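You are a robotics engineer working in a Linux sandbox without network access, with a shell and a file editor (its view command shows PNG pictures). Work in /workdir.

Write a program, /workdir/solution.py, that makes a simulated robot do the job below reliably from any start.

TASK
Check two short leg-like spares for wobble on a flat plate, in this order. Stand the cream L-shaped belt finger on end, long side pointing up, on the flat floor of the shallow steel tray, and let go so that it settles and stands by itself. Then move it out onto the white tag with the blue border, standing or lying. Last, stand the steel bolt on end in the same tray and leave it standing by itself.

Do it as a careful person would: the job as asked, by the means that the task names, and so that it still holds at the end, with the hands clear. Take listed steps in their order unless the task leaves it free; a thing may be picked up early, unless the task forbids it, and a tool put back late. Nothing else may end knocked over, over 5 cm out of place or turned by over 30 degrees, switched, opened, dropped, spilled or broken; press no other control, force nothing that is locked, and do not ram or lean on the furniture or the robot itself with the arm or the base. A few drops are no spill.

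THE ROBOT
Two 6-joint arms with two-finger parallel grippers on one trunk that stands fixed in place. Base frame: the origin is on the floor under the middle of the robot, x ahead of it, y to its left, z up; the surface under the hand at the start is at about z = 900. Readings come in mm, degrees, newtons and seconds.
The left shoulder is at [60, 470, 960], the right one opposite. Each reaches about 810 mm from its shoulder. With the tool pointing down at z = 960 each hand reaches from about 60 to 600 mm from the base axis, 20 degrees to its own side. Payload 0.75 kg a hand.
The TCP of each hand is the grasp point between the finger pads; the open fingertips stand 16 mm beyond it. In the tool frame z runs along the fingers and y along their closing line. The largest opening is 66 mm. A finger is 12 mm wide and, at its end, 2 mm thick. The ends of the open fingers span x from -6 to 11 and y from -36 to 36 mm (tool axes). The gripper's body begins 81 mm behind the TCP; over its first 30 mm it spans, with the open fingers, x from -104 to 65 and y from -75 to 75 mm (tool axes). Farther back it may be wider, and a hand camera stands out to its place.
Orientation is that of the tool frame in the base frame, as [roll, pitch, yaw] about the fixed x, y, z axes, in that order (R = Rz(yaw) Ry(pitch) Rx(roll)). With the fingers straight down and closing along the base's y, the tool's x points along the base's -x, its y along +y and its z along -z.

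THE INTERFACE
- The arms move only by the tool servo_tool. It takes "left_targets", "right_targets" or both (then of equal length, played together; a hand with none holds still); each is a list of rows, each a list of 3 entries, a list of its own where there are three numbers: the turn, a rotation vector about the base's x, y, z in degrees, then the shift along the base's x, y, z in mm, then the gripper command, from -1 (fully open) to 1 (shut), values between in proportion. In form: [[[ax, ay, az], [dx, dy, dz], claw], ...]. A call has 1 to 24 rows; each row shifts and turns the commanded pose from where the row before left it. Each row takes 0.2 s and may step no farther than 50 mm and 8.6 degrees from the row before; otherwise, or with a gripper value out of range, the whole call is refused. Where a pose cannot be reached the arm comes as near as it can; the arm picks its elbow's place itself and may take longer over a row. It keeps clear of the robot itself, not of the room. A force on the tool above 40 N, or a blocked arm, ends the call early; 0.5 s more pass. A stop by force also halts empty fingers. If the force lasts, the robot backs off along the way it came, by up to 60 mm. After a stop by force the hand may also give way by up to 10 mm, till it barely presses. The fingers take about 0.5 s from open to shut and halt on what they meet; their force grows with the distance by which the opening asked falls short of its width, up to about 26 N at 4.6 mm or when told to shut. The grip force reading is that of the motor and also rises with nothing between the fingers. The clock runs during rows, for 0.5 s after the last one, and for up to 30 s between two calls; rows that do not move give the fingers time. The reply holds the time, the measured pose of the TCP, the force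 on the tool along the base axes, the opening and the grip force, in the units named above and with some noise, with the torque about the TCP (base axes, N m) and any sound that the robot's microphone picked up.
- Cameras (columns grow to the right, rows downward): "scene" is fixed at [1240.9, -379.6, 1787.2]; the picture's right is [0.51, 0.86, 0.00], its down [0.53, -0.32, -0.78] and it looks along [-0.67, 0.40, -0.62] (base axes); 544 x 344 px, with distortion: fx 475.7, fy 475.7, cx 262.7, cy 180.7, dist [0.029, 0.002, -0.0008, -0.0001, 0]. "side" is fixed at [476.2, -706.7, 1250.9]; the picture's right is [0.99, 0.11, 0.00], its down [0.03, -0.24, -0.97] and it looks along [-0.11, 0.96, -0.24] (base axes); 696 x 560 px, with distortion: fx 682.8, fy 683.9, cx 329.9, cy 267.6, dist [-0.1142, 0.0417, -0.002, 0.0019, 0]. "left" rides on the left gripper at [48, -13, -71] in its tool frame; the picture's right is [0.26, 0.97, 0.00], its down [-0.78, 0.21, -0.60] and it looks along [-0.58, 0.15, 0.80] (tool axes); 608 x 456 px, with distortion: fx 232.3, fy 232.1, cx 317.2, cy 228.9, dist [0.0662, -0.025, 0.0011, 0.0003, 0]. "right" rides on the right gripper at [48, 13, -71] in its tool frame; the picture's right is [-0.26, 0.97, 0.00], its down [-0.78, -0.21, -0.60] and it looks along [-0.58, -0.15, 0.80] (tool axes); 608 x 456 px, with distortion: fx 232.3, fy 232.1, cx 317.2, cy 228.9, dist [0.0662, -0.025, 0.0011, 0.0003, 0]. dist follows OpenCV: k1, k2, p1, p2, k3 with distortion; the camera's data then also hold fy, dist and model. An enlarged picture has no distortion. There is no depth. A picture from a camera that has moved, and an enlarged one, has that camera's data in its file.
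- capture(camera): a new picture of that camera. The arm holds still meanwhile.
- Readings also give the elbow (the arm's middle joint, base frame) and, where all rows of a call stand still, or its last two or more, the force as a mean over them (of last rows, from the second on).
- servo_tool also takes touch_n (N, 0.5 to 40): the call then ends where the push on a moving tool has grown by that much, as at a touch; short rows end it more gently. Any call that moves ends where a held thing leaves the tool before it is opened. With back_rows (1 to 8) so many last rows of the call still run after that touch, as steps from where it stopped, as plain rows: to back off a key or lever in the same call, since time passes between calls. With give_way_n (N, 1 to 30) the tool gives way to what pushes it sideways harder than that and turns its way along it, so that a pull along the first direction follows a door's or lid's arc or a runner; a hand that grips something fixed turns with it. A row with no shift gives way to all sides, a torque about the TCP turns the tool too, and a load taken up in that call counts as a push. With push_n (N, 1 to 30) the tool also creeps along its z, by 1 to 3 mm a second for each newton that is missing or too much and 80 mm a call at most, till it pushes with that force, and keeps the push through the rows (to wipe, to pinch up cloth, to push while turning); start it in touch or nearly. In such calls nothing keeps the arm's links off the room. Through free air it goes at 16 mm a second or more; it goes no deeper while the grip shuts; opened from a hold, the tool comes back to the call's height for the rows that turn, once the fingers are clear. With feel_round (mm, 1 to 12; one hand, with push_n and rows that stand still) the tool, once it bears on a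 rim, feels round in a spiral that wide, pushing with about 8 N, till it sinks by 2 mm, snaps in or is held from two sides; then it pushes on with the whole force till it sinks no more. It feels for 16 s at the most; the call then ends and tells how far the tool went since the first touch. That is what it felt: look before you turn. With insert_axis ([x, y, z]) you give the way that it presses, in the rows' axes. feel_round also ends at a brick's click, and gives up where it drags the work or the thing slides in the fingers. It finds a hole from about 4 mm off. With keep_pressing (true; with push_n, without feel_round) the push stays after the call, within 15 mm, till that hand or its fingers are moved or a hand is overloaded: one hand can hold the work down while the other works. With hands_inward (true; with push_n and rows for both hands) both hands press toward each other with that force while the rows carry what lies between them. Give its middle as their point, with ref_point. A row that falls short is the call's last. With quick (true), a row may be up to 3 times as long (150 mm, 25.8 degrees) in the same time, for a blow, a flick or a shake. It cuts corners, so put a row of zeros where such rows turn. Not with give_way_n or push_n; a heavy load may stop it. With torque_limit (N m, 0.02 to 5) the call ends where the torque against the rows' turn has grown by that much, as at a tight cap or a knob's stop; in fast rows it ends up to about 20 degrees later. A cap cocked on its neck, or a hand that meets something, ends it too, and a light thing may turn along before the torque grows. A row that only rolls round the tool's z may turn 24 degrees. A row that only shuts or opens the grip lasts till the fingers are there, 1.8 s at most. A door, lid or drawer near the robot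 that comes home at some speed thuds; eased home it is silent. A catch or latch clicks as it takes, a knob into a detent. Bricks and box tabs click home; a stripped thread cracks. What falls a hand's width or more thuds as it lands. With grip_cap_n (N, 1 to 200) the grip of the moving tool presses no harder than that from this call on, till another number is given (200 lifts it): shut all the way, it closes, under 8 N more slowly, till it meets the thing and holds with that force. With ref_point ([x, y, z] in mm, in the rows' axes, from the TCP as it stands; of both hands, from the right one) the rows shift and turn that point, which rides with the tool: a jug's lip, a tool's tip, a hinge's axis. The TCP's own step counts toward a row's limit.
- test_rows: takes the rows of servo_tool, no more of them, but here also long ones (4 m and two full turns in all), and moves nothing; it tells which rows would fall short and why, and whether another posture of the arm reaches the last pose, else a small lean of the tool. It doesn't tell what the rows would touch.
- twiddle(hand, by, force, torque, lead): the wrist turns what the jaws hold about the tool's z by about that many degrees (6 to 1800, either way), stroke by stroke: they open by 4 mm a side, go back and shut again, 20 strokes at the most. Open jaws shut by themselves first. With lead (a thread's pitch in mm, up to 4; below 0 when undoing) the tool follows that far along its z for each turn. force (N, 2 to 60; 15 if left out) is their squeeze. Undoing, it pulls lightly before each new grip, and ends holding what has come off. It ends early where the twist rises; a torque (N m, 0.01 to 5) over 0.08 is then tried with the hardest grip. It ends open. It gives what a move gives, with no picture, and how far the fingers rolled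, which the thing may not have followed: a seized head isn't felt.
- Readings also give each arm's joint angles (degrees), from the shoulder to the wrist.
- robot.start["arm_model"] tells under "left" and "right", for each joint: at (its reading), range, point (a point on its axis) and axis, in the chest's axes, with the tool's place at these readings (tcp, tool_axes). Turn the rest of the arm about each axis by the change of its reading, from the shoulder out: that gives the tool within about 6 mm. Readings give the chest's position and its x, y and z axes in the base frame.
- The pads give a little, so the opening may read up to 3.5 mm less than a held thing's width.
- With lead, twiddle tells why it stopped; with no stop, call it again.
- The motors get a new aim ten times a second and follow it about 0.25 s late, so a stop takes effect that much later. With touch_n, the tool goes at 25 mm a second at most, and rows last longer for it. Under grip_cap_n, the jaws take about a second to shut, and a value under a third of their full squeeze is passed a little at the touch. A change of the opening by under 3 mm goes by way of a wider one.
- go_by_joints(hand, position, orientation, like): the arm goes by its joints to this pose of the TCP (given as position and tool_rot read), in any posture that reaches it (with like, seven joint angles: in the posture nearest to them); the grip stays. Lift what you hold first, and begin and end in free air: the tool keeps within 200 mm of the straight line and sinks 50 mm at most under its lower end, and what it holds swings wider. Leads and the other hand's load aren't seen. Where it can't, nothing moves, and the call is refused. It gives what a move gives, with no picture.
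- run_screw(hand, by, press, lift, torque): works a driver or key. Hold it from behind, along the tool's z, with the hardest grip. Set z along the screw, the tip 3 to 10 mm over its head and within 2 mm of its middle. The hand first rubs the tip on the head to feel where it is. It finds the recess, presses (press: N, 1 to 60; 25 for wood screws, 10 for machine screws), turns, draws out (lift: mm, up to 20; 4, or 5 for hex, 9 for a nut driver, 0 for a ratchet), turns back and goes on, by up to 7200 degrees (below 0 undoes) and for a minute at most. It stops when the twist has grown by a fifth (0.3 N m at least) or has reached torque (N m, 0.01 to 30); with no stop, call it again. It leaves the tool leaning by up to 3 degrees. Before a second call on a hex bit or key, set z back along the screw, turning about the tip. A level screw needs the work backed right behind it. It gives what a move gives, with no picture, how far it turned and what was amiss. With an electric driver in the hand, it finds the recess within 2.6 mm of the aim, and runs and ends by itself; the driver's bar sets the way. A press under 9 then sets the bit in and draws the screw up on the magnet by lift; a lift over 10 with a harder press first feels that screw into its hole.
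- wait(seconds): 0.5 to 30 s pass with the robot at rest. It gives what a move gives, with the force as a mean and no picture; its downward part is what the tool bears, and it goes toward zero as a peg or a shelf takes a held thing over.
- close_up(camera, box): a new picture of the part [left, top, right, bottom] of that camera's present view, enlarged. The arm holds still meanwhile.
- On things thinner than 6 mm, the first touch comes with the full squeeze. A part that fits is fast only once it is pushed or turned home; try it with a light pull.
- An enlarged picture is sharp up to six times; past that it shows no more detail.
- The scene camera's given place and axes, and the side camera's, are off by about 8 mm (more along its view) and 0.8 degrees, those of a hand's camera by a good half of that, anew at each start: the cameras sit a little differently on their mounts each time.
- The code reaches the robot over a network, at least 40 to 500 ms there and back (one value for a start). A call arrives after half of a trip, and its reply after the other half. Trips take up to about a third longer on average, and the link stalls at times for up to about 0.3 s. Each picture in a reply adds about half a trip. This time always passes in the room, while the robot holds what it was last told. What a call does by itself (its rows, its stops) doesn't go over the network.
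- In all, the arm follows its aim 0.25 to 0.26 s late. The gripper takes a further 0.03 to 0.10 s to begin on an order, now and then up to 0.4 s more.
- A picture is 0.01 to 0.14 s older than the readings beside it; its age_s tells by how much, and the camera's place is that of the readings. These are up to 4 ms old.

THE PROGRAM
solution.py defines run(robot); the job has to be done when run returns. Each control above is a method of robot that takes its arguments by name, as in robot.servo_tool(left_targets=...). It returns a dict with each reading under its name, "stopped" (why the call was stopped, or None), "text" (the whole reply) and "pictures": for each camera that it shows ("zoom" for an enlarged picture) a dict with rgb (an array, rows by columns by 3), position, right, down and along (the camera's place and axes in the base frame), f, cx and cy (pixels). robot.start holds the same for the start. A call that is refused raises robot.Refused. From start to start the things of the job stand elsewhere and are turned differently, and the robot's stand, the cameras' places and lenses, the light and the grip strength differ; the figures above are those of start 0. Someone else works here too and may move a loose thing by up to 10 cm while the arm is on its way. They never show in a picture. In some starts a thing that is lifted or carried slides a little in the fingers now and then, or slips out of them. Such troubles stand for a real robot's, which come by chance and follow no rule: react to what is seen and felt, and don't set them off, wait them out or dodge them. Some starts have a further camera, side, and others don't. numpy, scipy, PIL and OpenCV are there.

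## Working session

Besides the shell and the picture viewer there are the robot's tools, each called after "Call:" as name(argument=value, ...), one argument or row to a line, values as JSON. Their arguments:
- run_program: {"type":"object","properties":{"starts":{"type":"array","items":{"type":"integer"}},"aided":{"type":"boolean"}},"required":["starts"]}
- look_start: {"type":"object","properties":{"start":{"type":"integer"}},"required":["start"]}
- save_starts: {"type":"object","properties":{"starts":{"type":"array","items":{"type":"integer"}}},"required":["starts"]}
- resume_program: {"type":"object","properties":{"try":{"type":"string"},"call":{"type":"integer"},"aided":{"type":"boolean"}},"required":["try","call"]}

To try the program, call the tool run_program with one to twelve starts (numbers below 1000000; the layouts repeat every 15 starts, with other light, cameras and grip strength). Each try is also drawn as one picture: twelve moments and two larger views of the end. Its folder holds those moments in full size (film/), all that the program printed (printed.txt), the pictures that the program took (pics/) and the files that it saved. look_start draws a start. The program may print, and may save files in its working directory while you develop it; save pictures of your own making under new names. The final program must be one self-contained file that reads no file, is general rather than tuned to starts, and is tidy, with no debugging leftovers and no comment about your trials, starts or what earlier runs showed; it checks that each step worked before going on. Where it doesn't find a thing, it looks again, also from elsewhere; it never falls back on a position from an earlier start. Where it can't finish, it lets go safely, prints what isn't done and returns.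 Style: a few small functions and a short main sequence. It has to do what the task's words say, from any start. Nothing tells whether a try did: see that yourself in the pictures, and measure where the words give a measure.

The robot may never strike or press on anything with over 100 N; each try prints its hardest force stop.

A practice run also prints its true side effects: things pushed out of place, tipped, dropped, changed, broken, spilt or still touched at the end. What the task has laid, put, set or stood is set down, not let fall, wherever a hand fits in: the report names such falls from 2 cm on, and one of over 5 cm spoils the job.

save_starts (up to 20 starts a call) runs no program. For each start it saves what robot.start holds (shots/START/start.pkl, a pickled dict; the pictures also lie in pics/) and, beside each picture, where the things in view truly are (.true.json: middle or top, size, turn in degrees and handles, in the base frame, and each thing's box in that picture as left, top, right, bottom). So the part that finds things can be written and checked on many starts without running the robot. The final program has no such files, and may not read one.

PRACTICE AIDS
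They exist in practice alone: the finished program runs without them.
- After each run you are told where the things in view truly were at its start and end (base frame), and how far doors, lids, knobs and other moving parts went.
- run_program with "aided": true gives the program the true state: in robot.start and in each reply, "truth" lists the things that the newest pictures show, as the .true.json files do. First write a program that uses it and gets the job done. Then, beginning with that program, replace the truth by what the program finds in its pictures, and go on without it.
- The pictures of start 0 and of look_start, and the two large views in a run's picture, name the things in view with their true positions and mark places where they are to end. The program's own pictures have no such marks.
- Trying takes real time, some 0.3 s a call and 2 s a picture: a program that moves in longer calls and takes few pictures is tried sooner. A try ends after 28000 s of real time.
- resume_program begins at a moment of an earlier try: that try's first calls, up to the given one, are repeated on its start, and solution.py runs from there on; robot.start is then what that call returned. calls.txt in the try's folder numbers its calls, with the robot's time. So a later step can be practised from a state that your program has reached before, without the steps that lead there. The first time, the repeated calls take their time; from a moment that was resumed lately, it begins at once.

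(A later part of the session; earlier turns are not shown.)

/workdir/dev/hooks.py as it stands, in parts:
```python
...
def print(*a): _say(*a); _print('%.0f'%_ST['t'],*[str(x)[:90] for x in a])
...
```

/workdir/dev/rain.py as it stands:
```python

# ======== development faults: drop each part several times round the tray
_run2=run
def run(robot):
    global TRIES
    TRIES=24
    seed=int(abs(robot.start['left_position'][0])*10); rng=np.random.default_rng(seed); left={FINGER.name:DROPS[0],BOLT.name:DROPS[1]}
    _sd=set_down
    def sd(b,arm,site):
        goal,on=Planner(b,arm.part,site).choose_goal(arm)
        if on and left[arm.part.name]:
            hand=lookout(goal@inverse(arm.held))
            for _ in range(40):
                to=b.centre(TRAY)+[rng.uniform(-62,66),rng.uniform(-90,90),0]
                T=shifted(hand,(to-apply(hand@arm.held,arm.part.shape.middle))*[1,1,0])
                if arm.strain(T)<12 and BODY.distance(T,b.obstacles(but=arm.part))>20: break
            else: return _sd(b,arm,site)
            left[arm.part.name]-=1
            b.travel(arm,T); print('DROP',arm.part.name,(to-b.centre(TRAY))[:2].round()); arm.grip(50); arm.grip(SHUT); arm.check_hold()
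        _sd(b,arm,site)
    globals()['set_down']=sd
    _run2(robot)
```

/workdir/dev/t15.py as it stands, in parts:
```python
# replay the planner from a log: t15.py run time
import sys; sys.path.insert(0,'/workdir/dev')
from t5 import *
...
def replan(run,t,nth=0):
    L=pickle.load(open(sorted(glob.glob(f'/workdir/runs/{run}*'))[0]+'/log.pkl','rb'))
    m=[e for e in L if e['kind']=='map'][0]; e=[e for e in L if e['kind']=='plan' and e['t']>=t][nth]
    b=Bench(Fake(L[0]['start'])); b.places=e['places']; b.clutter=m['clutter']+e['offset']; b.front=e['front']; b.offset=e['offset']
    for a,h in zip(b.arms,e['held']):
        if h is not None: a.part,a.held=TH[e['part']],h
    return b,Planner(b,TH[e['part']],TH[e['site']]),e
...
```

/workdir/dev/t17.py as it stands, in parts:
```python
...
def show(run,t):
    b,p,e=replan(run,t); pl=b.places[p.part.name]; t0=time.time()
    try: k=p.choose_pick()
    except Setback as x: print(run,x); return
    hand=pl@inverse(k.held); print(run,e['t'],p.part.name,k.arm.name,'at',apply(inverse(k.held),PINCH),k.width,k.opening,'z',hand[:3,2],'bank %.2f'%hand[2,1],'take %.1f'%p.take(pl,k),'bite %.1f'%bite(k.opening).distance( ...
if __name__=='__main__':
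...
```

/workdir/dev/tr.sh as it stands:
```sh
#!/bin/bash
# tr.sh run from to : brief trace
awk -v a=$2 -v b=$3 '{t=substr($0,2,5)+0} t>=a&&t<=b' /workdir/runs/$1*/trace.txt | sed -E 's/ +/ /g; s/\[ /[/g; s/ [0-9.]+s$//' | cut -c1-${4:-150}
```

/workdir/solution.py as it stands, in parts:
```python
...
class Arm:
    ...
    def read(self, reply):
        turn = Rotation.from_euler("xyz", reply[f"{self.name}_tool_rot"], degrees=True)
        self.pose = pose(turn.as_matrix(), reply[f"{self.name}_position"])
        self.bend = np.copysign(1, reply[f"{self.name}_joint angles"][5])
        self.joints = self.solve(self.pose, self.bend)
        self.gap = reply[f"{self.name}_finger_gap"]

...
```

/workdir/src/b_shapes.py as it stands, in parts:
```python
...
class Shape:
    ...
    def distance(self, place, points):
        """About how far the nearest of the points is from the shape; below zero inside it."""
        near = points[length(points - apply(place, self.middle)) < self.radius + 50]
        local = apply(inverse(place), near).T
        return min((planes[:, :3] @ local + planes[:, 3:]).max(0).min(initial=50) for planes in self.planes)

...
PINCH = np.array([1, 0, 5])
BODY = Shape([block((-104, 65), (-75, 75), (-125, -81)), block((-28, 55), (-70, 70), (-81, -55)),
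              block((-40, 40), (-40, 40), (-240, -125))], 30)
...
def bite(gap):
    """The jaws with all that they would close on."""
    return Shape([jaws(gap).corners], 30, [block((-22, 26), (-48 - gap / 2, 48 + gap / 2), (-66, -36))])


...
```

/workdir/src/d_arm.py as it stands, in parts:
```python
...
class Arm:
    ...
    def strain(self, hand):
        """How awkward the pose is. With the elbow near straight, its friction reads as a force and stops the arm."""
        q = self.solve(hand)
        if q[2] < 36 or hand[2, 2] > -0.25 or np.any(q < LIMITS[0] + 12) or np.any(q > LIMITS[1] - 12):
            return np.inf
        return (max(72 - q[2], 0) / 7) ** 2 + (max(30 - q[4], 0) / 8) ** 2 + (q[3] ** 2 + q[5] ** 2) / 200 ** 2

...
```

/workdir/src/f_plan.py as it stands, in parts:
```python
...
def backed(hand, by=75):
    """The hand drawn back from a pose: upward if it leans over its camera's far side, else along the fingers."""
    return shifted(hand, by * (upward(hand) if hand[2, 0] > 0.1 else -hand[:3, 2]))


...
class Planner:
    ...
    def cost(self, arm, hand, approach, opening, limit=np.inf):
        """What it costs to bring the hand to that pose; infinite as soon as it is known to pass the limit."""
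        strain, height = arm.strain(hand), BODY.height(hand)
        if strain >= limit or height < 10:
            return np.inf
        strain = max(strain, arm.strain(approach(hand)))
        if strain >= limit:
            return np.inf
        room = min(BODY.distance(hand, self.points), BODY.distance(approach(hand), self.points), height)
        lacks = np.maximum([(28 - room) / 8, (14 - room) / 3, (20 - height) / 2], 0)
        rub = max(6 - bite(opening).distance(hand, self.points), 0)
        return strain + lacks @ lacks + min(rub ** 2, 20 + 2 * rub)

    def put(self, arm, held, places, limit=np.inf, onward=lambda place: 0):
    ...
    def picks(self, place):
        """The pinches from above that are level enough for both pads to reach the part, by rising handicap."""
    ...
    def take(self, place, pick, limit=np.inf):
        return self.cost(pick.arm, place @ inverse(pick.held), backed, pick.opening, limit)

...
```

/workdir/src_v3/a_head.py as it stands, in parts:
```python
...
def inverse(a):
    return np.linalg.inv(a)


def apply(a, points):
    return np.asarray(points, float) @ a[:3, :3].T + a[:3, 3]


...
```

```bash
cd /workdir && cat > dev/t19.py <<'E'
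import sys; sys.path.insert(0,'/workdir/dev')
from t15 import *
np.set_printoptions(precision=2,suppress=True,linewidth=200)
r,t=sys.argv[1].split(':'); b,p,e=replan(r,float(t)); pl=b.places[p.part.name]
loc=inverse(b.places['tray'])@pl; print('in tray frame: foot',loc[:3,3],'axis',loc[:3,2],'x',loc[:3,0],'dist',p.part.shape.distance(pl,p.points))
rows=sorted([(h+p.take(pl,k),h,k) for h,k in p.picks(pl)],key=first); print(len(rows))
for c,h,k in rows[:int(sys.argv[2]) if len(sys.argv)>2 else 10]:
    hand=pl@inverse(k.held); print('%.1f h%.1f'%(c,h),k.arm.name,apply(inverse(k.held),PINCH),k.width,k.opening,'z',hand[:3,2],'strain %.1f'%max(k.arm.strain(hand),k.arm.strain(backed(hand))),'bite %.1f'%bite(k.opening).distance(hand,p.points),'body %.0f'%BODY.distance(hand,p.points))
E
timeout 200 python dev/t19.py 015_start68:600 12
```

```text
in tray frame: foot [ 68.64 -30.27   8.8 ] axis [-0.3   0.95 -0.13] x [-0.05  0.12  0.99] dist -1.0041173920530184
1064
41.9 h19.1 right [ 7.78  3.47 19.16] 9.6 20 z [ 0.48 -0.28 -0.83] strain 0.6 bite 1.7 body 47
44.2 h19.1 right [ 7.1   3.16 19.23] 9.6 20 z [ 0.48 -0.28 -0.83] strain 0.1 bite 1.5 body 47
47.5 h19.1 right [ 6.61  2.94 19.29] 9.6 20 z [ 0.43 -0.03 -0.9 ] strain 0.5 bite 0.7 body 50
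48.0 h15.2 right [ 7.29  1.55 19.31] 9.6 20 z [ 0.32 -0.33 -0.89] strain 1.0 bite 0.1 body 40
48.2 h19.1 right [ 6.34  2.82 19.32] 9.6 20 z [ 0.43 -0.03 -0.9 ] strain 0.1 bite 0.6 body 50
48.4 h15.2 right [ 5.97  1.27 19.44] 9.6 20 z [ 0.25 -0.09 -0.96] strain 0.4 bite -0.4 body 50
49.0 h0.0 right [ 5.67  0.   43.49] 9.6 32 z [-0.03  0.08 -1.  ] strain 0.3 bite -8.3 body 41
50.0 h4.2 right [ 9.8   2.08 43.08] 9.6 32 z [ 0.32 -0.33 -0.89] strain 0.1 bite -6.9 body 35
50.3 h15.2 right [ 6.49  1.38 19.39] 9.6 20 z [ 0.32 -0.33 -0.89] strain 0.1 bite -1.5 body 39
50.6 h14.1 right [ 8.82  3.93 19.05] 9.6 32 z [ 0.43 -0.03 -0.9 ] strain 0.5 bite -2.0 body 50
50.6 h0.0 right [ 6.13 -0.   43.45] 9.6 32 z [ 0.06 -0.16 -0.99] strain 1.2 bite -8.7 body 41
50.9 h4.2 right [ 8.95  1.9  43.16] 9.6 32 z [ 0.25 -0.09 -0.96] strain 0.1 bite -7.3 body 50
```

```bash
cd /workdir && python - <<'E'
def sub(f,a,b):
    s=open(f).read(); assert s.count(a)==1,(f,a,s.count(a)); open(f,'w').write(s.replace(a,b))
sub('src/f_plan.py','''        lacks = np.maximum([(28 - room) / 8, (14 - room) / 3, (20 - height) / 2], 0)
        rub = max(6 - bite(opening).distance(hand, self.points), 0)
        return strain + lacks @ lacks + min(rub ** 2, 20 + 2 * rub)
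''','''        play = bite(opening).distance(hand, self.points)
        lacks = np.maximum([(28 - room) / 8, (14 - room) / 3, (20 - height) / 2, (6 - play) / 1.4], 0)
        return strain + lacks @ lacks
''')
E
timeout 300 python dev/t17.py 015_start68:600
./build.sh; echo "DROPS=(3,3)" >> solution.py; cat dev/rain.py >> solution.py; python -c "import ast; ast.parse(open('solution.py').read())"
```

```text
015_start68 616.3 bolt right at [ 6.61  2.94 19.29] 9.6 20 z [ 0.43 -0.03 -0.9 ] bank 0.41 take 14.7 bite 0.7 fin inf 4s
1043 solution.py
```

Call:
run_program(
  starts=[120,122,123,125,128,131],
)

```text
start 120: the program ran to its end; ended at 862 s after 364 calls; force stops 0; side effects: none; picture: runs/017_start120/film.png
truly, at the start (base frame, mm): spare belt finger middle [412.0, -31.0, 915.0], turned 0.0 degrees; weighing tray inside top [440.0, 100.0, 901.0], turned 0.0 degrees; batch tag middle [674.0, 196.0, 901.0], turned 49.0 degrees; bolt middle [420.0, 250.0, 909.0], turned 0.0 degrees; weighing tray middle [440.0, 100.0, 909.0], turned 0.0 degrees; marker pen middle [380.0, -230.0, 909.0], turned 0.0 degrees; gauge jaw middle [610.0, -194.0, 952.0], slid to 0.0 (shut 27.0, open 0.0); plate group middle [625.0, 330.0, 983.0], turned 0.0 degrees; plate group middle [625.0, 405.0, 983.0], turned 0.0 degrees
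truly, at the end (base frame, mm): spare belt finger middle [674.0, 198.0, 950.0], turned -98.0 degrees; weighing tray inside top [444.0, 101.0, 901.0], turned 1.0 degrees; batch tag middle [674.0, 196.0, 901.0], turned 49.0 degrees; bolt middle [454.0, 47.0, 929.0], turned -151.0 degrees; bench scale tare button middle [552.0, -601.0, 956.0], slid to -0.0 (shut 0.0, open 2.0); marker pen middle [380.0, -230.0, 909.0], turned 0.0 degrees
truly, parts that move: gauge jaw slides from 27 (shut) to 0 (open) mm: 0 at the start, 0 to 0 on the way, 0 at the end; bench scale tare button slides from 0 (shut) to 2 (open) mm: -0 at the start, -0 to -0 on the way, -0 at the end; test button slides from 0 (shut) to 4 (open) mm: -0 at the start, -0 to -0 on the way, -0 at the end; tester power switch turns from 0 (shut) to 60 (open) degrees: 0 at the start, 0 to 0 on the way, 0 at the end; top bench drawer slides from 0 (shut) to 380 (open) mm: 0 at the start, 0 to 0 on the way, 0 at the end; middle bench drawer slides from 0 (shut) to 380 (open) mm: 0 at the start, 0 to 0 on the way, 0 at the end; probe arm turns from 0 (shut) to 100 (open) degrees: 100 at the start, 100 to 100 on the way, 100 at the end
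158 DROP belt finger [58. 55.]
160 Setback: the belt finger has slipped out of the hand.
296 DROP belt finger [ 38. -42.]
299 Setback: the belt finger has slipped out of the hand.
450 DROP belt finger [ -3. -83.]
453 Setback: the belt finger has slipped out of the hand.
726 Setback: the left arm was stopped: stopped in row 1 (left hand): the held thing left the t
772 Setback: the left arm was stopped: stopped in row 1 (left hand): the held thing left the t
836 DROP bolt [ 17. -55.]
839 Setback: the bolt has slipped out of the hand.
854 Done.

start 122: the program ran to its end; ended at 4334 s after 2040 calls; force stops 1, the hardest at 40 N; side effects: none; picture: runs/017_start122/film.png
truly, at the start (base frame, mm): spare belt finger middle [412.0, -231.0, 915.0], turned 0.0 degrees; weighing tray inside top [440.0, -100.0, 901.0], turned 0.0 degrees; batch tag middle [652.0, -144.0, 901.0], turned 42.0 degrees; bolt middle [420.0, 50.0, 909.0], turned 0.0 degrees; marker pen middle [380.0, -430.0, 909.0], turned 0.0 degrees; weighing tray middle [440.0, -100.0, 909.0], turned 0.0 degrees; gauge jaw middle [610.0, -394.0, 952.0], slid to 0.0 (shut 27.0, open 0.0); plate group middle [625.0, 130.0, 983.0], turned 0.0 degrees; plate group middle [625.0, 205.0, 983.0], turned 0.0 degrees; setting block middle [570.0, -555.0, 950.0], turned 0.0 degrees; plate group middle [625.0, 280.0, 983.0], turned 0.0 degrees
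truly, at the end (base frame, mm): spare belt finger middle [636.0, -155.0, 950.0], turned -69.0 degrees; weighing tray inside top [431.0, -106.0, 901.0], turned -1.0 degrees; batch tag middle [652.0, -144.0, 901.0], turned 42.0 degrees; bolt middle [466.0, -83.0, 909.0], turned -80.0 degrees; marker pen middle [380.0, -430.0, 909.0], turned 0.0 degrees; setting block middle [570.0, -555.0, 950.0], turned 0.0 degrees
truly, parts that move: gauge jaw slides from 27 (shut) to 0 (open) mm: 0 at the start, 0 to 0 on the way, 0 at the end; test button slides from 0 (shut) to 4 (open) mm: -0 at the start, -0 to -0 on the way, -0 at the end; tester power switch turns from 0 (shut) to 60 (open) degrees: 0 at the start, 0 to 0 on the way, 0 at the end; top bench drawer slides from 0 (shut) to 380 (open) mm: 0 at the start, 0 to 0 on the way, 0 at the end; probe arm turns from 0 (shut) to 100 (open) degrees: 100 at the start, 100 to 100 on the way, 100 at the end; middle bench drawer slides from 0 (shut) to 380 (open) mm: 0 at the start, 0 to 0 on the way, 0 at the end
81 DROP belt finger [-36.  31.]
84 Setback: the belt finger has slipped out of the hand.
210 Setback: the right arm was stopped: stopped in row 1 (right hand): the force on the tool p
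231 DROP belt finger [ 39. -12.]
235 Setback: the belt finger has slipped out of the hand.
379 DROP belt finger [59.  2.]
382 Setback: the belt finger is not seen in the hand.
653 DROP bolt [-40. -13.]
656 Setback: the bolt has slipped out of the hand.
779 Setback: the bolt is not where it was seen.
1015 DROP bolt [ 1. 66.]
1019 Setback: the bolt has slipped out of the hand.
1196 Setback: the bolt cannot be seen.
1350 Setback: the bolt cannot be seen.
1408 Setback: the bolt is not where it was seen.
1475 Setback: the bolt is not where it was seen.
1549 Setback: the bolt is not where it was seen.
1649 Setback: the jaws did not close on the bolt as planned.
1783 Setback: there is no safe way to take the bolt.
1942 Setback: the bolt cannot be seen.
2120 Setback: the bolt cannot be seen.
2276 Setback: the bolt cannot be seen.
2484 Setback: the bolt cannot be seen.
2703 Setback: the bolt cannot be seen.
2904 Setback: the bolt cannot be seen.
3140 Setback: the bolt cannot be seen.
3375 Setback: the bolt cannot be seen.
3609 Setback: the bolt cannot be seen.
3848 Setback: the bolt cannot be seen.
4092 Setback: the bolt cannot be seen.
4331 Setback: the bolt cannot be seen.
4334 Not done: putting the bolt on the tray.

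start 123: the program ran to its end; ended at 352 s after 166 calls; force stops 1, the hardest at 40 N; side effects: finger was dropped, not set down; picture: runs/017_start123/film.png
truly, at the start (base frame, mm): spare belt finger middle [462.0, -231.0, 915.0], turned 0.0 degrees; weighing tray inside top [490.0, -100.0, 901.0], turned 0.0 degrees; batch tag middle [635.0, -190.0, 901.0], turned -59.0 degrees; bolt middle [470.0, 50.0, 909.0], turned 0.0 degrees; weighing tray middle [490.0, -100.0, 909.0], turned 0.0 degrees; marker pen middle [430.0, -430.0, 909.0], turned 0.0 degrees; plate group middle [675.0, 130.0, 983.0], turned 0.0 degrees; plate group middle [675.0, 205.0, 983.0], turned 0.0 degrees; gauge jaw middle [660.0, -394.0, 952.0], slid to 0.0 (shut 27.0, open 0.0)
truly, at the end (base frame, mm): spare belt finger middle [576.0, -43.0, 912.0], turned -124.0 degrees; weighing tray inside top [490.0, -100.0, 901.0], turned 0.0 degrees; batch tag middle [635.0, -190.0, 901.0], turned -59.0 degrees; bolt middle [470.0, 50.0, 909.0], turned 0.0 degrees; marker pen middle [430.0, -430.0, 909.0], turned 0.0 degrees
truly, parts that move: gauge jaw slides from 27 (shut) to 0 (open) mm: 0 at the start, 0 to 0 on the way, 0 at the end; tester power switch turns from 0 (shut) to 60 (open) degrees: 0 at the start, 0 to 0 on the way, 0 at the end; top bench drawer slides from 0 (shut) to 380 (open) mm: 0 at the start, 0 to 0 on the way, 0 at the end
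51 Setback: the belt finger is not where it was seen.
110 DROP belt finger [11. 69.]
112 Setback: the belt finger has slipped out of the hand.
127 Setback: there is no safe way to take the belt finger.
142 Setback: there is no safe way to take the belt finger.
152 Setback: there is no safe way to take the belt finger.
162 Setback: there is no safe way to take the belt finger.
176 Setback: there is no safe way to take the belt finger.
186 Setback: there is no safe way to take the belt finger.
226 Setback: the left arm was stopped: stopped in row 4 (left hand): the force on the tool pas
239 Setback: there is no safe way to take the belt finger.
246 Setback: there is no safe way to take the belt finger.
254 Setback: there is no safe way to take the belt finger.
263 Setback: there is no safe way to take the belt finger.
270 Setback: there is no safe way to take the belt finger.
279 Setback: there is no safe way to take the belt finger.
287 Setback: there is no safe way to take the belt finger.
295 Setback: there is no safe way to take the belt finger.
303 Setback: there is no safe way to take the belt finger.
312 Setback: there is no safe way to take the belt finger.
319 Setback: there is no safe way to take the belt finger.
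327 Setback: there is no safe way to take the belt finger.
334 Setback: there is no safe way to take the belt finger.
342 Setback: there is no safe way to take the belt finger.
350 Not done: putting the belt finger on the tray.
350 Not done: putting the belt finger on the tag.
350 Not done: putting the bolt on the tray.

start 125: the program ran to its end; ended at 1050 s after 422 calls; force stops 0; side effects: none; picture: runs/017_start125/film.png
truly, at the start (base frame, mm): spare belt finger middle [412.0, -281.0, 915.0], turned 0.0 degrees; weighing tray inside top [440.0, -150.0, 901.0], turned 0.0 degrees; batch tag middle [543.0, -106.0, 901.0], turned -85.0 degrees; bolt middle [420.0, 0.0, 909.0], turned 0.0 degrees; weighing tray middle [440.0, -150.0, 909.0], turned 0.0 degrees; marker pen middle [380.0, -480.0, 909.0], turned 0.0 degrees; plate group middle [625.0, 80.0, 983.0], turned 0.0 degrees; plate group middle [625.0, 155.0, 983.0], turned 0.0 degrees; gauge jaw middle [610.0, -444.0, 952.0], slid to 0.0 (shut 27.0, open 0.0); plate group middle [625.0, 230.0, 983.0], turned 0.0 degrees; torn plate group middle [625.0, 305.0, 983.0], turned 0.0 degrees
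truly, at the end (base frame, mm): spare belt finger middle [555.0, -102.0, 950.0], turned -59.0 degrees; weighing tray inside top [433.0, -154.0, 901.0], turned 5.0 degrees; batch tag middle [556.0, -102.0, 901.0], turned -84.0 degrees; bolt middle [462.0, -184.0, 929.0], turned -171.0 degrees; marker pen middle [380.0, -480.0, 909.0], turned 0.0 degrees; rubber stamp middle [542.0, 580.0, 939.0], turned 90.0 degrees; setting block middle [570.0, -605.0, 950.0], turned 0.0 degrees
truly, parts that move: gauge jaw slides from 27 (shut) to 0 (open) mm: 0 at the start, 0 to 0 on the way, 0 at the end; test button slides from 0 (shut) to 4 (open) mm: -0 at the start, -0 to -0 on the way, -0 at the end; tester power switch turns from 0 (shut) to 60 (open) degrees: 0 at the start, 0 to 0 on the way, 0 at the end; top bench drawer slides from 0 (shut) to 380 (open) mm: 0 at the start, 0 to 0 on the way, 0 at the end; middle bench drawer slides from 0 (shut) to 380 (open) mm: 0 at the start, 0 to 0 on the way, 0 at the end
84 DROP belt finger [-38. -35.]
86 Setback: the belt finger has slipped out of the hand.
229 DROP belt finger [ 37. -54.]
232 Setback: the belt finger has slipped out of the hand.
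365 DROP belt finger [-7. 90.]
393 Setback: the belt finger is not upright in the hand.
450 Setback: there is no safe way to take the belt finger.
770 DROP bolt [-36. -48.]
772 Setback: the bolt has slipped out of the hand.
842 DROP bolt [ 61. -28.]
845 Setback: the bolt has slipped out of the hand.
1022 DROP bolt [ 57. -18.]
1025 Setback: the bolt has slipped out of the hand.
1040 Done.

start 128: the program ran to its end; ended at 643 s after 271 calls; force stops 0; side effects: none; picture: runs/017_start128/film.png
truly, at the start (base frame, mm): spare belt finger middle [462.0, -281.0, 915.0], turned 0.0 degrees; weighing tray inside top [490.0, -150.0, 901.0], turned 0.0 degrees; batch tag middle [671.0, -178.0, 901.0], turned 171.0 degrees; bolt middle [470.0, 0.0, 909.0], turned 0.0 degrees; weighing tray middle [490.0, -150.0, 909.0], turned 0.0 degrees; marker pen middle [430.0, -480.0, 909.0], turned 0.0 degrees; plate group middle [675.0, 80.0, 983.0], turned 0.0 degrees; plate group middle [675.0, 155.0, 983.0], turned 0.0 degrees; gauge jaw middle [660.0, -444.0, 952.0], slid to 0.0 (shut 27.0, open 0.0)
truly, at the end (base frame, mm): spare belt finger middle [677.0, -177.0, 950.0], turned -63.0 degrees; weighing tray inside top [490.0, -150.0, 901.0], turned 0.0 degrees; batch tag middle [671.0, -178.0, 901.0], turned 171.0 degrees; bolt middle [525.0, -91.0, 929.0], turned -140.0 degrees; marker pen middle [430.0, -480.0, 909.0], turned 0.0 degrees
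truly, parts that move: gauge jaw slides from 27 (shut) to 0 (open) mm: 0 at the start, 0 to 0 on the way, 0 at the end; test button slides from 0 (shut) to 4 (open) mm: -0 at the start, -0 to -0 on the way, -0 at the end; tester power switch turns from 0 (shut) to 60 (open) degrees: 0 at the start, 0 to 0 on the way, 0 at the end; top bench drawer slides from 0 (shut) to 380 (open) mm: 0 at the start, 0 to 0 on the way, 0 at the end; middle bench drawer slides from 0 (shut) to 380 (open) mm: 0 at the start, 0 to 0 on the way, 0 at the end
87 DROP belt finger [57.  2.]
89 Setback: the belt finger has slipped out of the hand.
235 DROP belt finger [19. 56.]
238 Setback: the belt finger is not seen in the hand.
296 DROP belt finger [41. 73.]
385 Setback: the right arm was stopped: stopped in row 2 (right hand): the held thing left the
516 Setback: the bolt has slipped out of the hand.
582 DROP bolt [39. 71.]
584 Setback: the bolt has slipped out of the hand.
598 Done.

start 131: the program ran to its end; ended at 1016 s after 431 calls; force stops 0; side effects: none; picture: runs/017_start131/film.png
truly, at the start (base frame, mm): spare belt finger middle [412.0, -31.0, 915.0], turned 0.0 degrees; weighing tray inside top [440.0, 100.0, 901.0], turned 0.0 degrees; batch tag middle [640.0, 170.0, 901.0], turned 94.0 degrees; bolt middle [420.0, 250.0, 909.0], turned 0.0 degrees; plate group middle [625.0, 330.0, 983.0], turned 0.0 degrees; marker pen middle [380.0, -230.0, 909.0], turned 0.0 degrees; plate group middle [625.0, 405.0, 983.0], turned 0.0 degrees; weighing tray middle [440.0, 100.0, 909.0], turned 0.0 degrees; plate group middle [625.0, 480.0, 983.0], turned 0.0 degrees; torn plate group middle [625.0, 555.0, 983.0], turned 0.0 degrees; gauge jaw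 middle [610.0, -194.0, 952.0], slid to 0.0 (shut 27.0, open 0.0); setting block middle [570.0, -355.0, 950.0], turned 0.0 degrees
truly, at the end (base frame, mm): spare belt finger middle [640.0, 169.0, 950.0], turned -120.0 degrees; weighing tray inside top [444.0, 92.0, 901.0], turned 0.0 degrees; batch tag middle [640.0, 170.0, 901.0], turned 94.0 degrees; bolt middle [443.0, 146.0, 929.0], turned 131.0 degrees; bench scale tare button middle [552.0, -601.0, 956.0], slid to -0.0 (shut 0.0, open 2.0); marker pen middle [380.0, -230.0, 909.0], turned 0.0 degrees
truly, parts that move: gauge jaw slides from 27 (shut) to 0 (open) mm: 0 at the start, 0 to 0 on the way, 0 at the end; bench scale tare button slides from 0 (shut) to 2 (open) mm: -0 at the start, -0 to -0 on the way, -0 at the end; test button slides from 0 (shut) to 4 (open) mm: -0 at the start, -0 to -0 on the way, -0 at the end; tester power switch turns from 0 (shut) to 60 (open) degrees: 0 at the start, 0 to 0 on the way, 0 at the end
82 DROP belt finger [ 29. -35.]
84 Setback: the belt finger has slipped out of the hand.
251 DROP belt finger [31. 11.]
253 Setback: the belt finger has slipped out of the hand.
405 DROP belt finger [-3. 89.]
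407 Setback: the belt finger has slipped out of the hand.
672 Setback: the left arm was stopped: stopped in row 3 (left hand): the held thing left the t
802 DROP bolt [-3.  8.]
805 Setback: the bolt has slipped out of the hand.
906 Setback: the bolt is not where it was seen.
984 DROP bolt [ 3. 35.]
987 Setback: the bolt is not seen in the hand.
1008 Done.
```

```bash
cd /workdir && dev/tr.sh 017_start122 84 215 170 | grep -v "fit #\|glide" ; echo; dev/tr.sh 017_start123 112 228 190 | grep -v "fit #.*tray\|FOUND tray" | head -42
```

```text
[87.0] grip 4 gap 4.0 [409.6 -68.7 1003.1]
[88.5] grip 24 gap 24.0 [409.6 -68.8 1002.9]
[98.3] travel right [198.4 -554.6 1150.7] err [-1.6 5.4 0.7] [0.1 -0.5 0.2] q [-31.9 -34.1 102.9 0.4 110.9 -12. ]
[98.3] FOUND tray [445.3 -100.4 909.4] [445.3 -100.4 900.4] z[-0.01 -0. 1. ] x[-1. -0.01 -0.01]
[98.3] FOUND belt finger [468.1 -73.7 927.3] [424.9 -79.1 900.3] z[0.96 0.11 0.25] x[-0.26 -0. 0.97]
[98.3] PICK belt finger right pitch 105 at [3. 0. 56.] w24 o46 take 2 hand [476.3 -73. 922.3] z[0.5 0.03 -0.87] x[-0.86 -0.11 -0.5 ]
[116.9] travel right [440.9 -78.9 985.5] err [1.8 -3.8 -1.9] [-0.2 0.3 -0.3] q [53.8 25.3 73.6 -25.2 64. 55.3]
[117.8] spot belt finger moved [-5.4 10.3 4.2] [-2.1 -1. -0.9]
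[120.8] spot belt finger moved [-1.1 -0.3 -0.9] [-1.9 -0.7 -1. ]
[128.1] touch [473.2 -63.8 924.1] above lowest 13.3
[129.6] grip 0 gap 22.3 [472.9 -63.3 923.6]
[133.0] held [0.2 -0.1 60. ] pitch 105.3 side 2.7 gap 22.3
[133.0] GOAL False [475.2 -277.5 900. ] z[-0.87 0.5 0. ] x[0. -0. 1.] cost 0.4
[133.0] GOAL False [475.2 -277.5 900. ] z[-0.87 0.5 0. ] x[0. -0. 1.] cost 0.4
[153.3] travel right [436.3 -251.9 943.5] err [-3.1 -0.1 -3.7] [-0.2 1.4 0. ] q [25.2 26.3 76.7 10.7 90.4 -122.6]
[154.9] held [-0.1 0.1 60. ] pitch 105.0 side 2.2 gap 22.3
[158.8] held [-0.1 0.1 59.9] pitch 104.9 side 2.1 gap 22.3
[165.1] touch [424.3 -247.9 917.4] above lowest 32.4
[165.1] held [-0. 0.1 59.9] pitch 104.8 side 2.0 gap 22.3
[168.7] grip 26 gap 26.2 [423.6 -248.6 918.6]
[169.7] grip 46 gap 45.1 [423.3 -249.4 918.9]
[181.9] travel right [198.7 -558.8 1151.6] err [-1.3 1.2 1.6] [-1. 0.2 -0.1] q [-31.5 -33.7 102.4 -1. 110.8 -11.7]
[181.9] FOUND tray [439.9 -102.8 909.4] [439.9 -102.8 900.4] z[-0. -0. 1.] x[1. -0.01 0. ]
[181.9] FOUND belt finger [435.3 -252.7 915.8] [477.2 -277.8 900.1] z[-0.86 0.52 0.01] x[0.01 -0.01 1. ]
[181.9] PICK belt finger right pitch 60 at [12.3 -0. 56.1] w24 o46 take 0 hand [426.4 -247.3 917.1] z[0.42 -0.25 -0.87] x[0.75 -0.45 0.49]
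[195.4] travel right [429.6 -248.2 989.4] err [3.5 -0.5 -2.7] [-0.3 0.2 0.2] q [43.6 9. 97. -30.3 68.5 -95.5]
[196.8] spot belt finger moved [-2.7 0.5 -0.6] [3.6 1.1 1.6]
[200.5] spot belt finger moved [0.3 -0.5 1.4] [2. 0.3 1.5]
[209.1] touch [421.9 -247. 916.9] above lowest 13.5
[210.0] Setback: the right arm was stopped: stopped in row 1 (right hand): the force on the tool passed its limit at 40 N (the readings are from after the stop); the comm
[214.6] held [10.2 0.2 58. ] pitch 60.1 side 0.7 gap 23.1
[214.6] GOAL True [453.8 -102.5 901. ] z[0. 0. 1.] x[-1. 0. 0.] cost 0.4

[112.2] grip 0 gap 0.0 [505.4 -27.4 1005.6]
[112.2] Setback: the belt finger has slipped out of the hand.
[115.6] grip 4 gap 3.9 [505.5 -27.3 1005.3]
[116.6] grip 24 gap 23.9 [505.5 -27.2 1005.2]
[119.6] glide [436.4 -31.5 1032.4] err [-0. -4.5 -2. ] [-0.2 0.5 -0.9]
[127.1] travel right [198.7 -555. 1151.7] err [-1.3 5. 1.7] [0.1 -0.9 0.5] q [-32.2 -34.2 102.7 0.6 110.8 -12.5]
[127.1] fit #89 belt finger reach 30 0.09 0.09 0.09 [567.3 -41. 913.8] z[-1. 0.02 0. ] x[0.02 1. 0.02]
[127.1] fit #91 belt finger reach 125 0.62 0.62 0.62 [540.5 13.5 911.1] z[0.51 -0.86 -0.02] x[0.86 0.51 0.03]
[127.1] fit #93 belt finger reach 30 0.62 0.62 0.62 [541. 10.9 914.8] z[0.52 -0.86 -0.02] x[0.86 0.52 -0.03]
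[127.1] FOUND belt finger [578.9 -22.9 912.6] [540.8 11.3 914. ] z[0.52 -0.86 -0.02] x[0.86 0.52 -0.03]
[127.1] Setback: there is no safe way to take the belt finger.
[142.1] fit #100 belt finger reach 30 0.62 0.62 0.62 [540.9 11.3 914.7] z[0.52 -0.86 -0.03] x[0.86 0.52 -0.03]
[142.1] FOUND belt finger [579. -22.9 912.9] [540.9 11.3 914.7] z[0.52 -0.86 -0.03] x[0.86 0.52 -0.03]
[142.1] Setback: there is no safe way to take the belt finger.
[152.1] fit #107 belt finger reach 30 0.61 0.61 0.58 [540.3 14.6 909.2] z[0.51 -0.86 -0.03] x[0.86 0.51 0.03]
[152.1] FOUND belt finger [579.6 -22.8 913.7] [541.6 11.6 914.8] z[0.51 -0.86 -0.03] x[0.86 0.51 0.03]
[152.1] Setback: there is no safe way to take the belt finger.
[162.4] fit #114 belt finger reach 30 0.43 0.43 0.43 [542.1 11.7 907.5] z[0.48 -0.83 0.27] x[0.86 0.51 0.05]
[162.4] fit #116 belt finger reach 125 0.58 0.58 0.58 [540.4 13.9 910.7] z[0.51 -0.86 -0.03] x[0.86 0.51 0.04]
[162.4] fit #118 belt finger reach 30 0.60 0.60 0.60 [540.8 11.3 914.3] z[0.52 -0.86 -0.02] x[0.86 0.52 -0.03]
[162.4] FOUND belt finger [578.9 -22.9 912.7] [540.8 11.3 914.3] z[0.52 -0.86 -0.02] x[0.86 0.52 -0.03]
[162.4] Setback: there is no safe way to take the belt finger.
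[176.3] fit #125 belt finger reach 30 0.63 0.63 0.63 [540.9 11.2 914.8] z[0.52 -0.86 -0.03] x[0.86 0.52 -0.03]
[176.3] FOUND belt finger [579. -22.9 912.9] [540.9 11.3 914.7] z[0.52 -0.86 -0.03] x[0.86 0.52 -0.03]
[176.3] Setback: there is no safe way to take the belt finger.
[185.6] fit #132 belt finger reach 30 0.58 0.58 0.58 [540.5 14.4 909.3] z[0.51 -0.86 -0.03] x[0.86 0.51 0.04]
[185.6] FOUND belt finger [579.7 -22.8 913.7] [541.7 11.6 914.4] z[0.51 -0.86 -0.03] x[0.86 0.51 0.04]
[185.6] Setback: there is no safe way to take the belt finger.
[195.5] fit #139 belt finger reach 30 0.48 0.43 0.43 [542.1 8.8 913.3] z[0.49 -0.83 0.25] x[0.86 0.5 -0.02]
[195.5] FOUND belt finger [578.9 -24. 924.3] [541.9 9.4 912.3] z[0.49 -0.83 0.25] x[0.86 0.5 -0.02]
[195.5] PICK belt finger left pitch 120 at [3. -0. 26.] w6 o16 take 14 hand [555.9 -8.3 923. ] z[0.34 -0.62 -0.71] x[-0.37 0.61 -0.7 ]
[208.3] travel left [538.1 38.4 979. ] err [7.6 0.6 2.5] [-0.3 -0.2 -0.5] q [-36.8 34.2 66.2 -27.1 40.7 37.5]
[209.9] glide [529.4 39.6 973.8] err [-1.1 1.8 -2.7] [0.9 0.5 -0.1]
[209.9] fit #145 belt finger reach 45 0.60 0.60 0.60 [532.8 4. 912.1] z[0.56 -0.82 0.12] x[0.83 0.56 0.02]
[209.9] spot belt finger moved [-6.4 -3.9 -6.2] [8.2 1.9 4.1]
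[213.8] glide [536.4 9.6 943.8] err [-0.2 1.3 -0.5] [-0.2 -0. 0.3]
[213.8] fit #148 belt finger reach 14 0.56 0.55 0.55 [530.6 2.8 912.5] z[0.53 -0.83 0.19] x[0.84 0.54 0.03]
[213.8] spot belt finger moved [-2.3 -0.6 1.7] [4.5 -0.7 2.8]
[218.4] glide [547.2 -16.2 944.6] err [2. -1.1 12.6] [-1. -1.1 -0.1]
[221.3] glide [548.7 -18.7 944. ] err [3.3 -3.7 22. ] [-1.8 -1.5 0.3]
[222.3] grip 0 gap 0.0 [545.2 -22.6 940.2]
[223.5] grip 4 gap 4.1 [546.9 -21.4 940.1]
```

```bash
cd /workdir && cat dev/lm.py dev/lg.py | head -60; dev/tr.sh 017_start122 1019 1200 150 | grep "bolt\|FOUND" | cut -c1-110 | head -50
```

```text
# lm.py run:idx ... (several runs)
import sys,os; sys.path.insert(0,'/workdir/dev')
from lg import *
ims=[];lab=[];C={}
for a in sys.argv[1:]:
    run,ids=a.split(':'); L=load(run)
    for i in ids.split(','):
        if i.endswith('r'): ims.append(pic(L,int(i[:-1]))['rgb'][:,:,::-1].copy()); lab.append(run[-2:]+' '+i); continue
        v,f=fitview(L,int(i)); sh=TH[f['thing']].shape if f['thing'] in TH else jaws(66)
        ims.append(draw(v,[(sh,f['fits'][0][1])],1.5)); lab.append('%s #%s %.2f'%(run[-2:],i,f['fits'][0][0]))
mont(ims,'/workdir/m.png',int(os.environ.get('C',4)),int(os.environ.get('W',420)),int(os.environ.get('H',315)),lab)
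import sys; sys.path.insert(0,'/workdir/dev')
from vis import *
def load(run):
    d=sorted(glob.glob(f'/workdir/runs/{run}*'))[0] if not run.startswith('/') else run
    L=pickle.load(open(d+'/log.pkl','rb')); L[0]['neutral']={}
    for n,p in L[0]['start']['pictures'].items():
        L[0]['neutral'][n]=bench_tint(dict(p,rgb=cv2.imread(f'{d}/pics/000_{n}.png')[:,:,::-1]))
    return L
def pic(L,i):
    p=dict(L[i]['pic']); p['rgb']=cv2.imdecode(p['rgb'],cv2.IMREAD_UNCHANGED); p['neutral']=L[0]['neutral'][L[i]['args']['camera']]; return p
TH={'belt finger':FINGER,'bolt':BOLT,'tray':TRAY,'tag':TAG}
def fitview(L,i):
    f=[e for e in L if e['kind']=='fit' and e['pic']==i][0]
    scr=[((TH[t].shape if isinstance(t,str) else jaws(t)),T) for t,T in f['screens']]
    p=pic(L,i); return View(p,f['camera'],p['neutral'],scr),f
if __name__=='__main__':
    L=load(sys.argv[1]); ims=[];lab=[]
    for a in sys.argv[2:]:
        i=int(a.rstrip('r'))
        if a.endswith('r'): ims.append(pic(L,i)['rgb'][:,:,::-1].copy()); lab.append(a); continue
        v,f=fitview(L,i)
        sh=TH[f['thing']].shape if f['thing'] in TH else jaws(66)
        ims.append(draw(v,[(sh,f['fits'][0][1])],1.5)); lab.append('%d %s %.2f'%(i,f['thing'],f['fits'][0][0]))
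    import os
    mont(ims,'/workdir/m.png',int(os.environ.get('C',3)),int(os.environ.get('W',544)),int(os.environ.get('H',360)),lab)
[1019.3] Setback: the bolt has slipped out of the hand.
[1034.4] FOUND tray [436.7 -97.5 909.4] [436.7 -97.5 900.4] z[-0. -0. 1.] x[-1. 0.01 -0. ]
[1034.4] fit #725 bolt reach 30 0.13 0.13 0.13 [482.2 -56.4 928.2] z[-0.9 -0.07 -0.44] x[-0.44 -0.03 0.9 ]
[1034.4] fit #727 bolt reach 125 0.26 0.26 0.26 [444.4 -54.4 906.1] z[0.36 -0.93 -0.05] x[0.02 -0.05 1. ]
[1034.4] fit #729 bolt reach 30 0.31 0.31 0.31 [445.3 -54.6 907.3] z[0.46 -0.88 -0.1 ] x[0.05 -0.09 1. ]
[1034.4] fit #731 bolt reach 125 0.25 0.25 0.25 [442. -55.7 904.2] z[0.52 -0.85 -0.07] x[0.03 -0.06 1. ]
[1034.4] fit #733 bolt reach 125 0.36 0.36 0.36 [498.2 200.3 897.5] z[0.01 0.01 1. ] x[-0.26 -0.97 0.02]
[1034.4] fit #735 bolt reach 30 0.33 0.33 0.32 [489.8 194.2 916.7] z[0.95 -0.03 0.31] x[-0.31 0.04 0.95]
[1034.4] fit #737 bolt reach 30 0.35 0.35 0.35 [510.4 193.3 934.1] z[-0.91 0.01 -0.42] x[-0.42 0.05 0.91]
[1034.4] fit #739 bolt reach 125 0.24 0.24 0.24 [642.3 -111.3 897.5] z[0.04 -0.02 1. ] x[-0.66 0.75 0.04]
[1034.4] fit #741 bolt reach 125 0.35 0.35 0.35 [503.9 200.3 897.8] z[0.02 -0.02 1. ] x[0.32 -0.95 -0.03]
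[1034.4] fit #743 bolt reach 30 0.39 0.39 0.39 [510.1 199.1 910.8] z[0.95 -0.01 0.31] x[-0.31 -0.02 0.95]
[1034.4] fit #745 bolt reach 30 0.40 0.40 0.40 [511.8 199. 912.7] z[0.95 -0.01 0.31] x[-0.31 -0.03 0.95]
[1034.4] fit #747 bolt reach 125 0.17 0.17 0.17 [321.8 -408.5 909.2] z[1. 0.01 -0.05] x[0.05 -0. 1. ]
[1034.4] fit #749 bolt reach 125 0.40 0.40 0.40 [511.3 200.3 901.8] z[0.01 -0.03 1. ] x[0.03 -1. -0.03]
[1034.4] fit #751 bolt reach 30 0.41 0.40 0.40 [509.3 199.3 909.2] z[0.95 -0.01 0.31] x[-0.31 -0.03 0.95]
[1034.4] fit #753 bolt reach 30 0.41 0.41 0.41 [512.9 199.2 908.9] z[0.95 -0.01 0.3 ] x[-0.3 -0.03 0.95]
[1034.4] fit #755 bolt reach 30 0.33 0.33 0.33 [522.3 198.3 919.6] z[-0.91 0.02 -0.42] x[-0.42 0. 0.91]
[1034.4] fit #757 bolt reach 30 0.43 0.43 0.43 [510.6 199. 911.8] z[0.95 -0.01 0.3 ] x[-0.3 -0.03 0.95]
[1034.4] fit #759 bolt reach 30 0.41 0.41 0.41 [511. 199. 912.] z[0.95 -0.01 0.31] x[-0.31 -0.03 0.95]
[1034.4] fit #761 bolt reach 125 0.35 0.35 0.35 [674.4 -281.7 910.5] z[-0.09 -0.99 -0.07] x[0. -0.07 1. ]
[1034.4] fit #763 bolt reach 30 0.30 0.30 0.30 [631.9 -280.6 915.1] z[0.9 0.27 0.33] x[-0.32 -0.07 0.94]
[1034.4] fit #765 bolt reach 30 0.30 0.30 0.30 [628.3 -280. 915.8] z[0.91 0.26 0.31] x[-0.3 -0.07 0.95]
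[1034.4] fit #767 bolt reach 30 0.32 0.32 0.32 [552.4 -279.5 916.2] z[0.91 0.27 0.32] x[-0.31 -0.08 0.95]
[1034.4] fit #769 bolt reach 125 0.33 0.33 0.33 [506.4 200.4 900.7] z[0.01 0.01 1. ] x[0.02 -1. 0.01]
[1034.4] fit #771 bolt reach 30 0.30 0.30 0.30 [463.5 193.6 917.1] z[0.95 -0.01 0.31] x[-0.31 -0.01 0.95]
[1034.4] fit #773 bolt reach 30 0.31 0.31 0.31 [506. 195.5 899.6] z[-0.03 0.02 1. ] x[0.97 -0.26 0.03]
[1034.4] fit #775 bolt reach 30 0.34 0.34 0.34 [489.8 194.1 917.9] z[0.95 -0.02 0.31] x[-0.31 0.04 0.95]
[1034.4] fit #777 bolt reach 30 0.37 0.33 0.33 [518.2 199.1 909.9] z[0.96 -0.01 0.29] x[-0.29 -0.03 0.96]
[1034.4] MISSING bolt
[1034.4] FOUND tray [453. -121.5 909.6] [453. -121.6 900.6] z[0. 0.01 1. ] x[-1. 0.02 0. ]
[1034.4] fit #783 bolt reach 30 0.13 0.13 0.13 [475.7 -86.5 913. ] z[-0.68 0.73 -0.08] x[-0.06 0.06 1. ]
[1034.4] fit #785 bolt reach 125 0.23 0.23 0.23 [464.2 -76. 909.4] z[0.5 -0.87 -0.06] x[0.04 -0.05 1. ]
[1034.4] fit #787 bolt reach 125 0.25 0.25 0.25 [459.3 -73. 906.4] z[0.49 -0.87 -0.06] x[0.04 -0.04 1. ]
[1034.4] fit #789 bolt reach 125 0.15 0.15 0.15 [293.5 201.4 908.4] z[-0.16 0.98 -0.08] x[-0.02 0.08 1. ]
[1034.4] fit #791 bolt reach 125 0.22 0.22 0.22 [652.3 -155.2 908.5] z[0.62 0.78 -0.08] x[0.05 0.06 1. ]
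[1034.4] fit #793 bolt reach 125 0.23 0.23 0.23 [667.2 150.4 911.8] z[-0.46 0.88 -0.08] x[-0.05 0.07 1. ]
[1034.4] fit #795 bolt reach 125 0.33 0.33 0.33 [526.5 -377.4 900.9] z[0. 1. -0.01] x[-0.03 0.01 1. ]
[1034.4] fit #797 bolt reach 30 0.32 0.32 0.32 [505.4 -323.3 885.5] z[0.36 -0.89 0.26] x[-0.12 0.23 0.96]
[1034.4] fit #799 bolt reach 125 0.27 0.27 0.27 [310.8 437.7 912.6] z[0.66 -0.75 -0.02] x[0.03 -0.01 1. ]
[1034.4] fit #801 bolt reach 30 0.20 0.20 0.20 [306.4 447.1 908.6] z[-0.36 -0.93 -0.09] x[-0.05 -0.08 1. ]
[1034.4] fit #803 bolt reach 125 0.33 0.33 0.33 [537.1 -398.9 909.3] z[-0. 1. -0.03] x[0. 0.03 1. ]
[1034.4] fit #805 bolt reach 30 0.33 0.33 0.33 [507.8 -374.4 887.8] z[0.01 1. -0.01] x[-0.04 0.01 1. ]
[1034.4] fit #807 bolt reach 125 0.20 0.20 0.20 [612.9 312.5 901.5] z[0.61 -0.79 -0.04] x[0.02 -0.04 1. ]
[1034.4] MISSING bolt
[1120.9] FOUND tray [439.2 -96. 911.7] [439.4 -95.8 902.7] z[-0.02 -0.02 1. ] x[-1. 0.02 -0.02]
[1120.9] fit #814 bolt reach 30 0.14 0.14 0.14 [473.6 -82.8 903.4] z[-0.46 0.84 0.3 ] x[0.13 -0.27 0.95]
[1120.9] fit #816 bolt reach 125 0.27 0.27 0.27 [455.4 -48.6 909.5] z[0.43 -0.9 -0.08] x[0.04 -0.07 1. ]
[1120.9] fit #818 bolt reach 30 0.42 0.42 0.42 [455.5 -48.4 910.2] z[0.48 -0.87 -0.08] x[0.02 -0.08 1. ]
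[1120.9] fit #820 bolt reach 125 0.29 0.29 0.29 [454.1 -49.7 911.2] z[0.43 -0.9 -0.08] x[0.04 -0.07 1. ]
```

```bash
cd /workdir && C=4 W=400 H=300 python dev/lm.py 017_start122:729r,787r,818r,818 017_start123:91r,139,145,148 && dev/tr.sh 017_start122 1121 1790 150 | grep -v "fit #.* 0\.[0-3]. 0\.\|FOUND tray\|fit #.*tray\|glide\|travel" | cut -c1-130 | head -40
```

```text
[1165.1] MISSING bolt
[1196.1] Setback: the bolt cannot be seen.
[1198.5] fit #917 bolt reach 30 0.40 0.40 0.40 [508.9 199.2 911.8] z[0.96 -0.01 0.29] x[-0.29 -0.03 0.96]
[1198.5] fit #919 bolt reach 30 0.41 0.41 0.39 [510.3 199. 910.9] z[0.95 -0.01 0.31] x[-0.31 -0.02 0.95]
[1198.5] fit #923 bolt reach 30 0.43 0.43 0.43 [510.6 199.1 911.4] z[0.95 -0.01 0.3 ] x[-0.3 -0.03 0.95]
[1198.5] MISSING bolt
[1198.5] MISSING bolt
[1271.2] fit #982 bolt reach 30 0.44 0.44 0.43 [459.6 -45.6 904.6] z[0.49 -0.87 -0.08] x[0.02 -0.08 1. ]
[1271.2] fit #986 bolt reach 30 0.44 0.44 0.44 [456.2 -48.7 910.4] z[0.48 -0.87 -0.08] x[0.02 -0.08 1. ]
[1271.2] MISSING bolt
[1316.3] MISSING bolt
[1350.0] Setback: the bolt cannot be seen.
[1352.4] fit #1085 bolt reach 30 0.40 0.40 0.40 [509.2 199.2 911.9] z[0.96 -0.01 0.29] x[-0.29 -0.03 0.96]
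[1352.4] fit #1087 bolt reach 30 0.41 0.41 0.40 [510.3 199. 910.8] z[0.95 -0.01 0.31] x[-0.31 -0.02 0.95]
[1352.4] fit #1103 bolt reach 30 0.43 0.43 0.43 [510.3 199.1 911.8] z[0.96 -0.01 0.29] x[-0.29 -0.03 0.96]
[1352.4] MISSING bolt
[1352.4] FOUND bolt [486.5 -98.2 917.2] [466. -80.3 908.1] z[0.71 -0.63 0.32] x[-0.21 0.24 0.95]
[1352.4] PICK bolt right pitch 48 at [2.8 1.2 21.1] w10 o32 take 6 hand [481.1 -96.5 921.4] z[-0.13 0.48 -0.87] x[-0.84 0.41 0.35]
[1408.2] Setback: the bolt is not where it was seen.
[1418.3] fit #1151 bolt reach 30 0.40 0.40 0.40 [509.9 199.3 909.2] z[0.95 -0.01 0.32] x[-0.32 -0.03 0.95]
[1418.3] fit #1153 bolt reach 30 0.41 0.41 0.41 [512.8 199.2 909. ] z[0.95 -0.01 0.3 ] x[-0.3 -0.03 0.95]
[1418.3] fit #1163 bolt reach 125 0.40 0.40 0.40 [511.5 200.3 901.8] z[0. -0.03 1. ] x[0.03 -1. -0.03]
[1418.3] fit #1165 bolt reach 30 0.40 0.40 0.40 [510.6 199.3 909. ] z[0.94 -0.02 0.33] x[-0.33 -0.03 0.94]
[1418.3] fit #1167 bolt reach 30 0.41 0.41 0.41 [513.1 199.2 909.4] z[0.95 -0.01 0.3 ] x[-0.3 -0.03 0.95]
[1418.3] fit #1171 bolt reach 30 0.43 0.43 0.42 [509.7 199.2 910.5] z[0.95 -0.01 0.3 ] x[-0.3 -0.03 0.95]
[1418.3] fit #1173 bolt reach 30 0.40 0.40 0.39 [512.1 198.9 913.4] z[0.95 -0.01 0.3 ] x[-0.3 -0.03 0.95]
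[1418.3] MISSING bolt
[1418.3] fit #1185 bolt reach 30 0.46 0.45 0.45 [452.6 -69.9 901.1] z[0.7 -0.65 0.29] x[-0.2 0.2 0.96]
[1418.3] FOUND bolt [483.8 -95.5 916.3] [463.7 -76.7 908. ] z[0.7 -0.65 0.29] x[-0.2 0.2 0.96]
[1418.3] PICK bolt right pitch 48 at [3.7 1.6 21.3] w10 o32 take 6 hand [478.2 -94.1 921.5] z[-0.12 0.52 -0.85] x[-0.83 0.41 0.37]
[1474.8] Setback: the bolt is not where it was seen.
[1484.9] fit #1235 bolt reach 30 0.40 0.40 0.40 [510. 199.3 909.5] z[0.95 -0.01 0.32] x[-0.32 -0.03 0.95]
[1484.9] fit #1237 bolt reach 30 0.41 0.41 0.41 [512.7 199.3 908.7] z[0.95 -0.01 0.3 ] x[-0.3 -0.03 0.95]
[1484.9] fit #1241 bolt reach 30 0.43 0.43 0.43 [509.4 199.2 910.1] z[0.95 -0.01 0.3 ] x[-0.3 -0.03 0.95]
[1484.9] fit #1243 bolt reach 30 0.40 0.40 0.39 [511.6 198.9 912.6] z[0.95 -0.01 0.31] x[-0.31 -0.02 0.95]
[1484.9] fit #1247 bolt reach 30 0.42 0.42 0.42 [510.6 199.2 912.2] z[0.96 -0.01 0.29] x[-0.29 -0.03 0.96]
[1484.9] fit #1249 bolt reach 30 0.41 0.41 0.41 [510.8 199.1 911.4] z[0.95 -0.01 0.3 ] x[-0.3 -0.03 0.95]
[1484.9] MISSING bolt
[1484.9] FOUND bolt [487. -97.9 918. ] [466.2 -80.7 908. ] z[0.72 -0.6 0.35] x[-0.24 0.26 0.94]
[1484.9] PICK bolt right pitch 48 at [2.1 0.9 20.9] w10 o32 take 6 hand [481.7 -96. 921.4] z[-0.13 0.45 -0.88] x[-0.86 0.39 0.33]
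```

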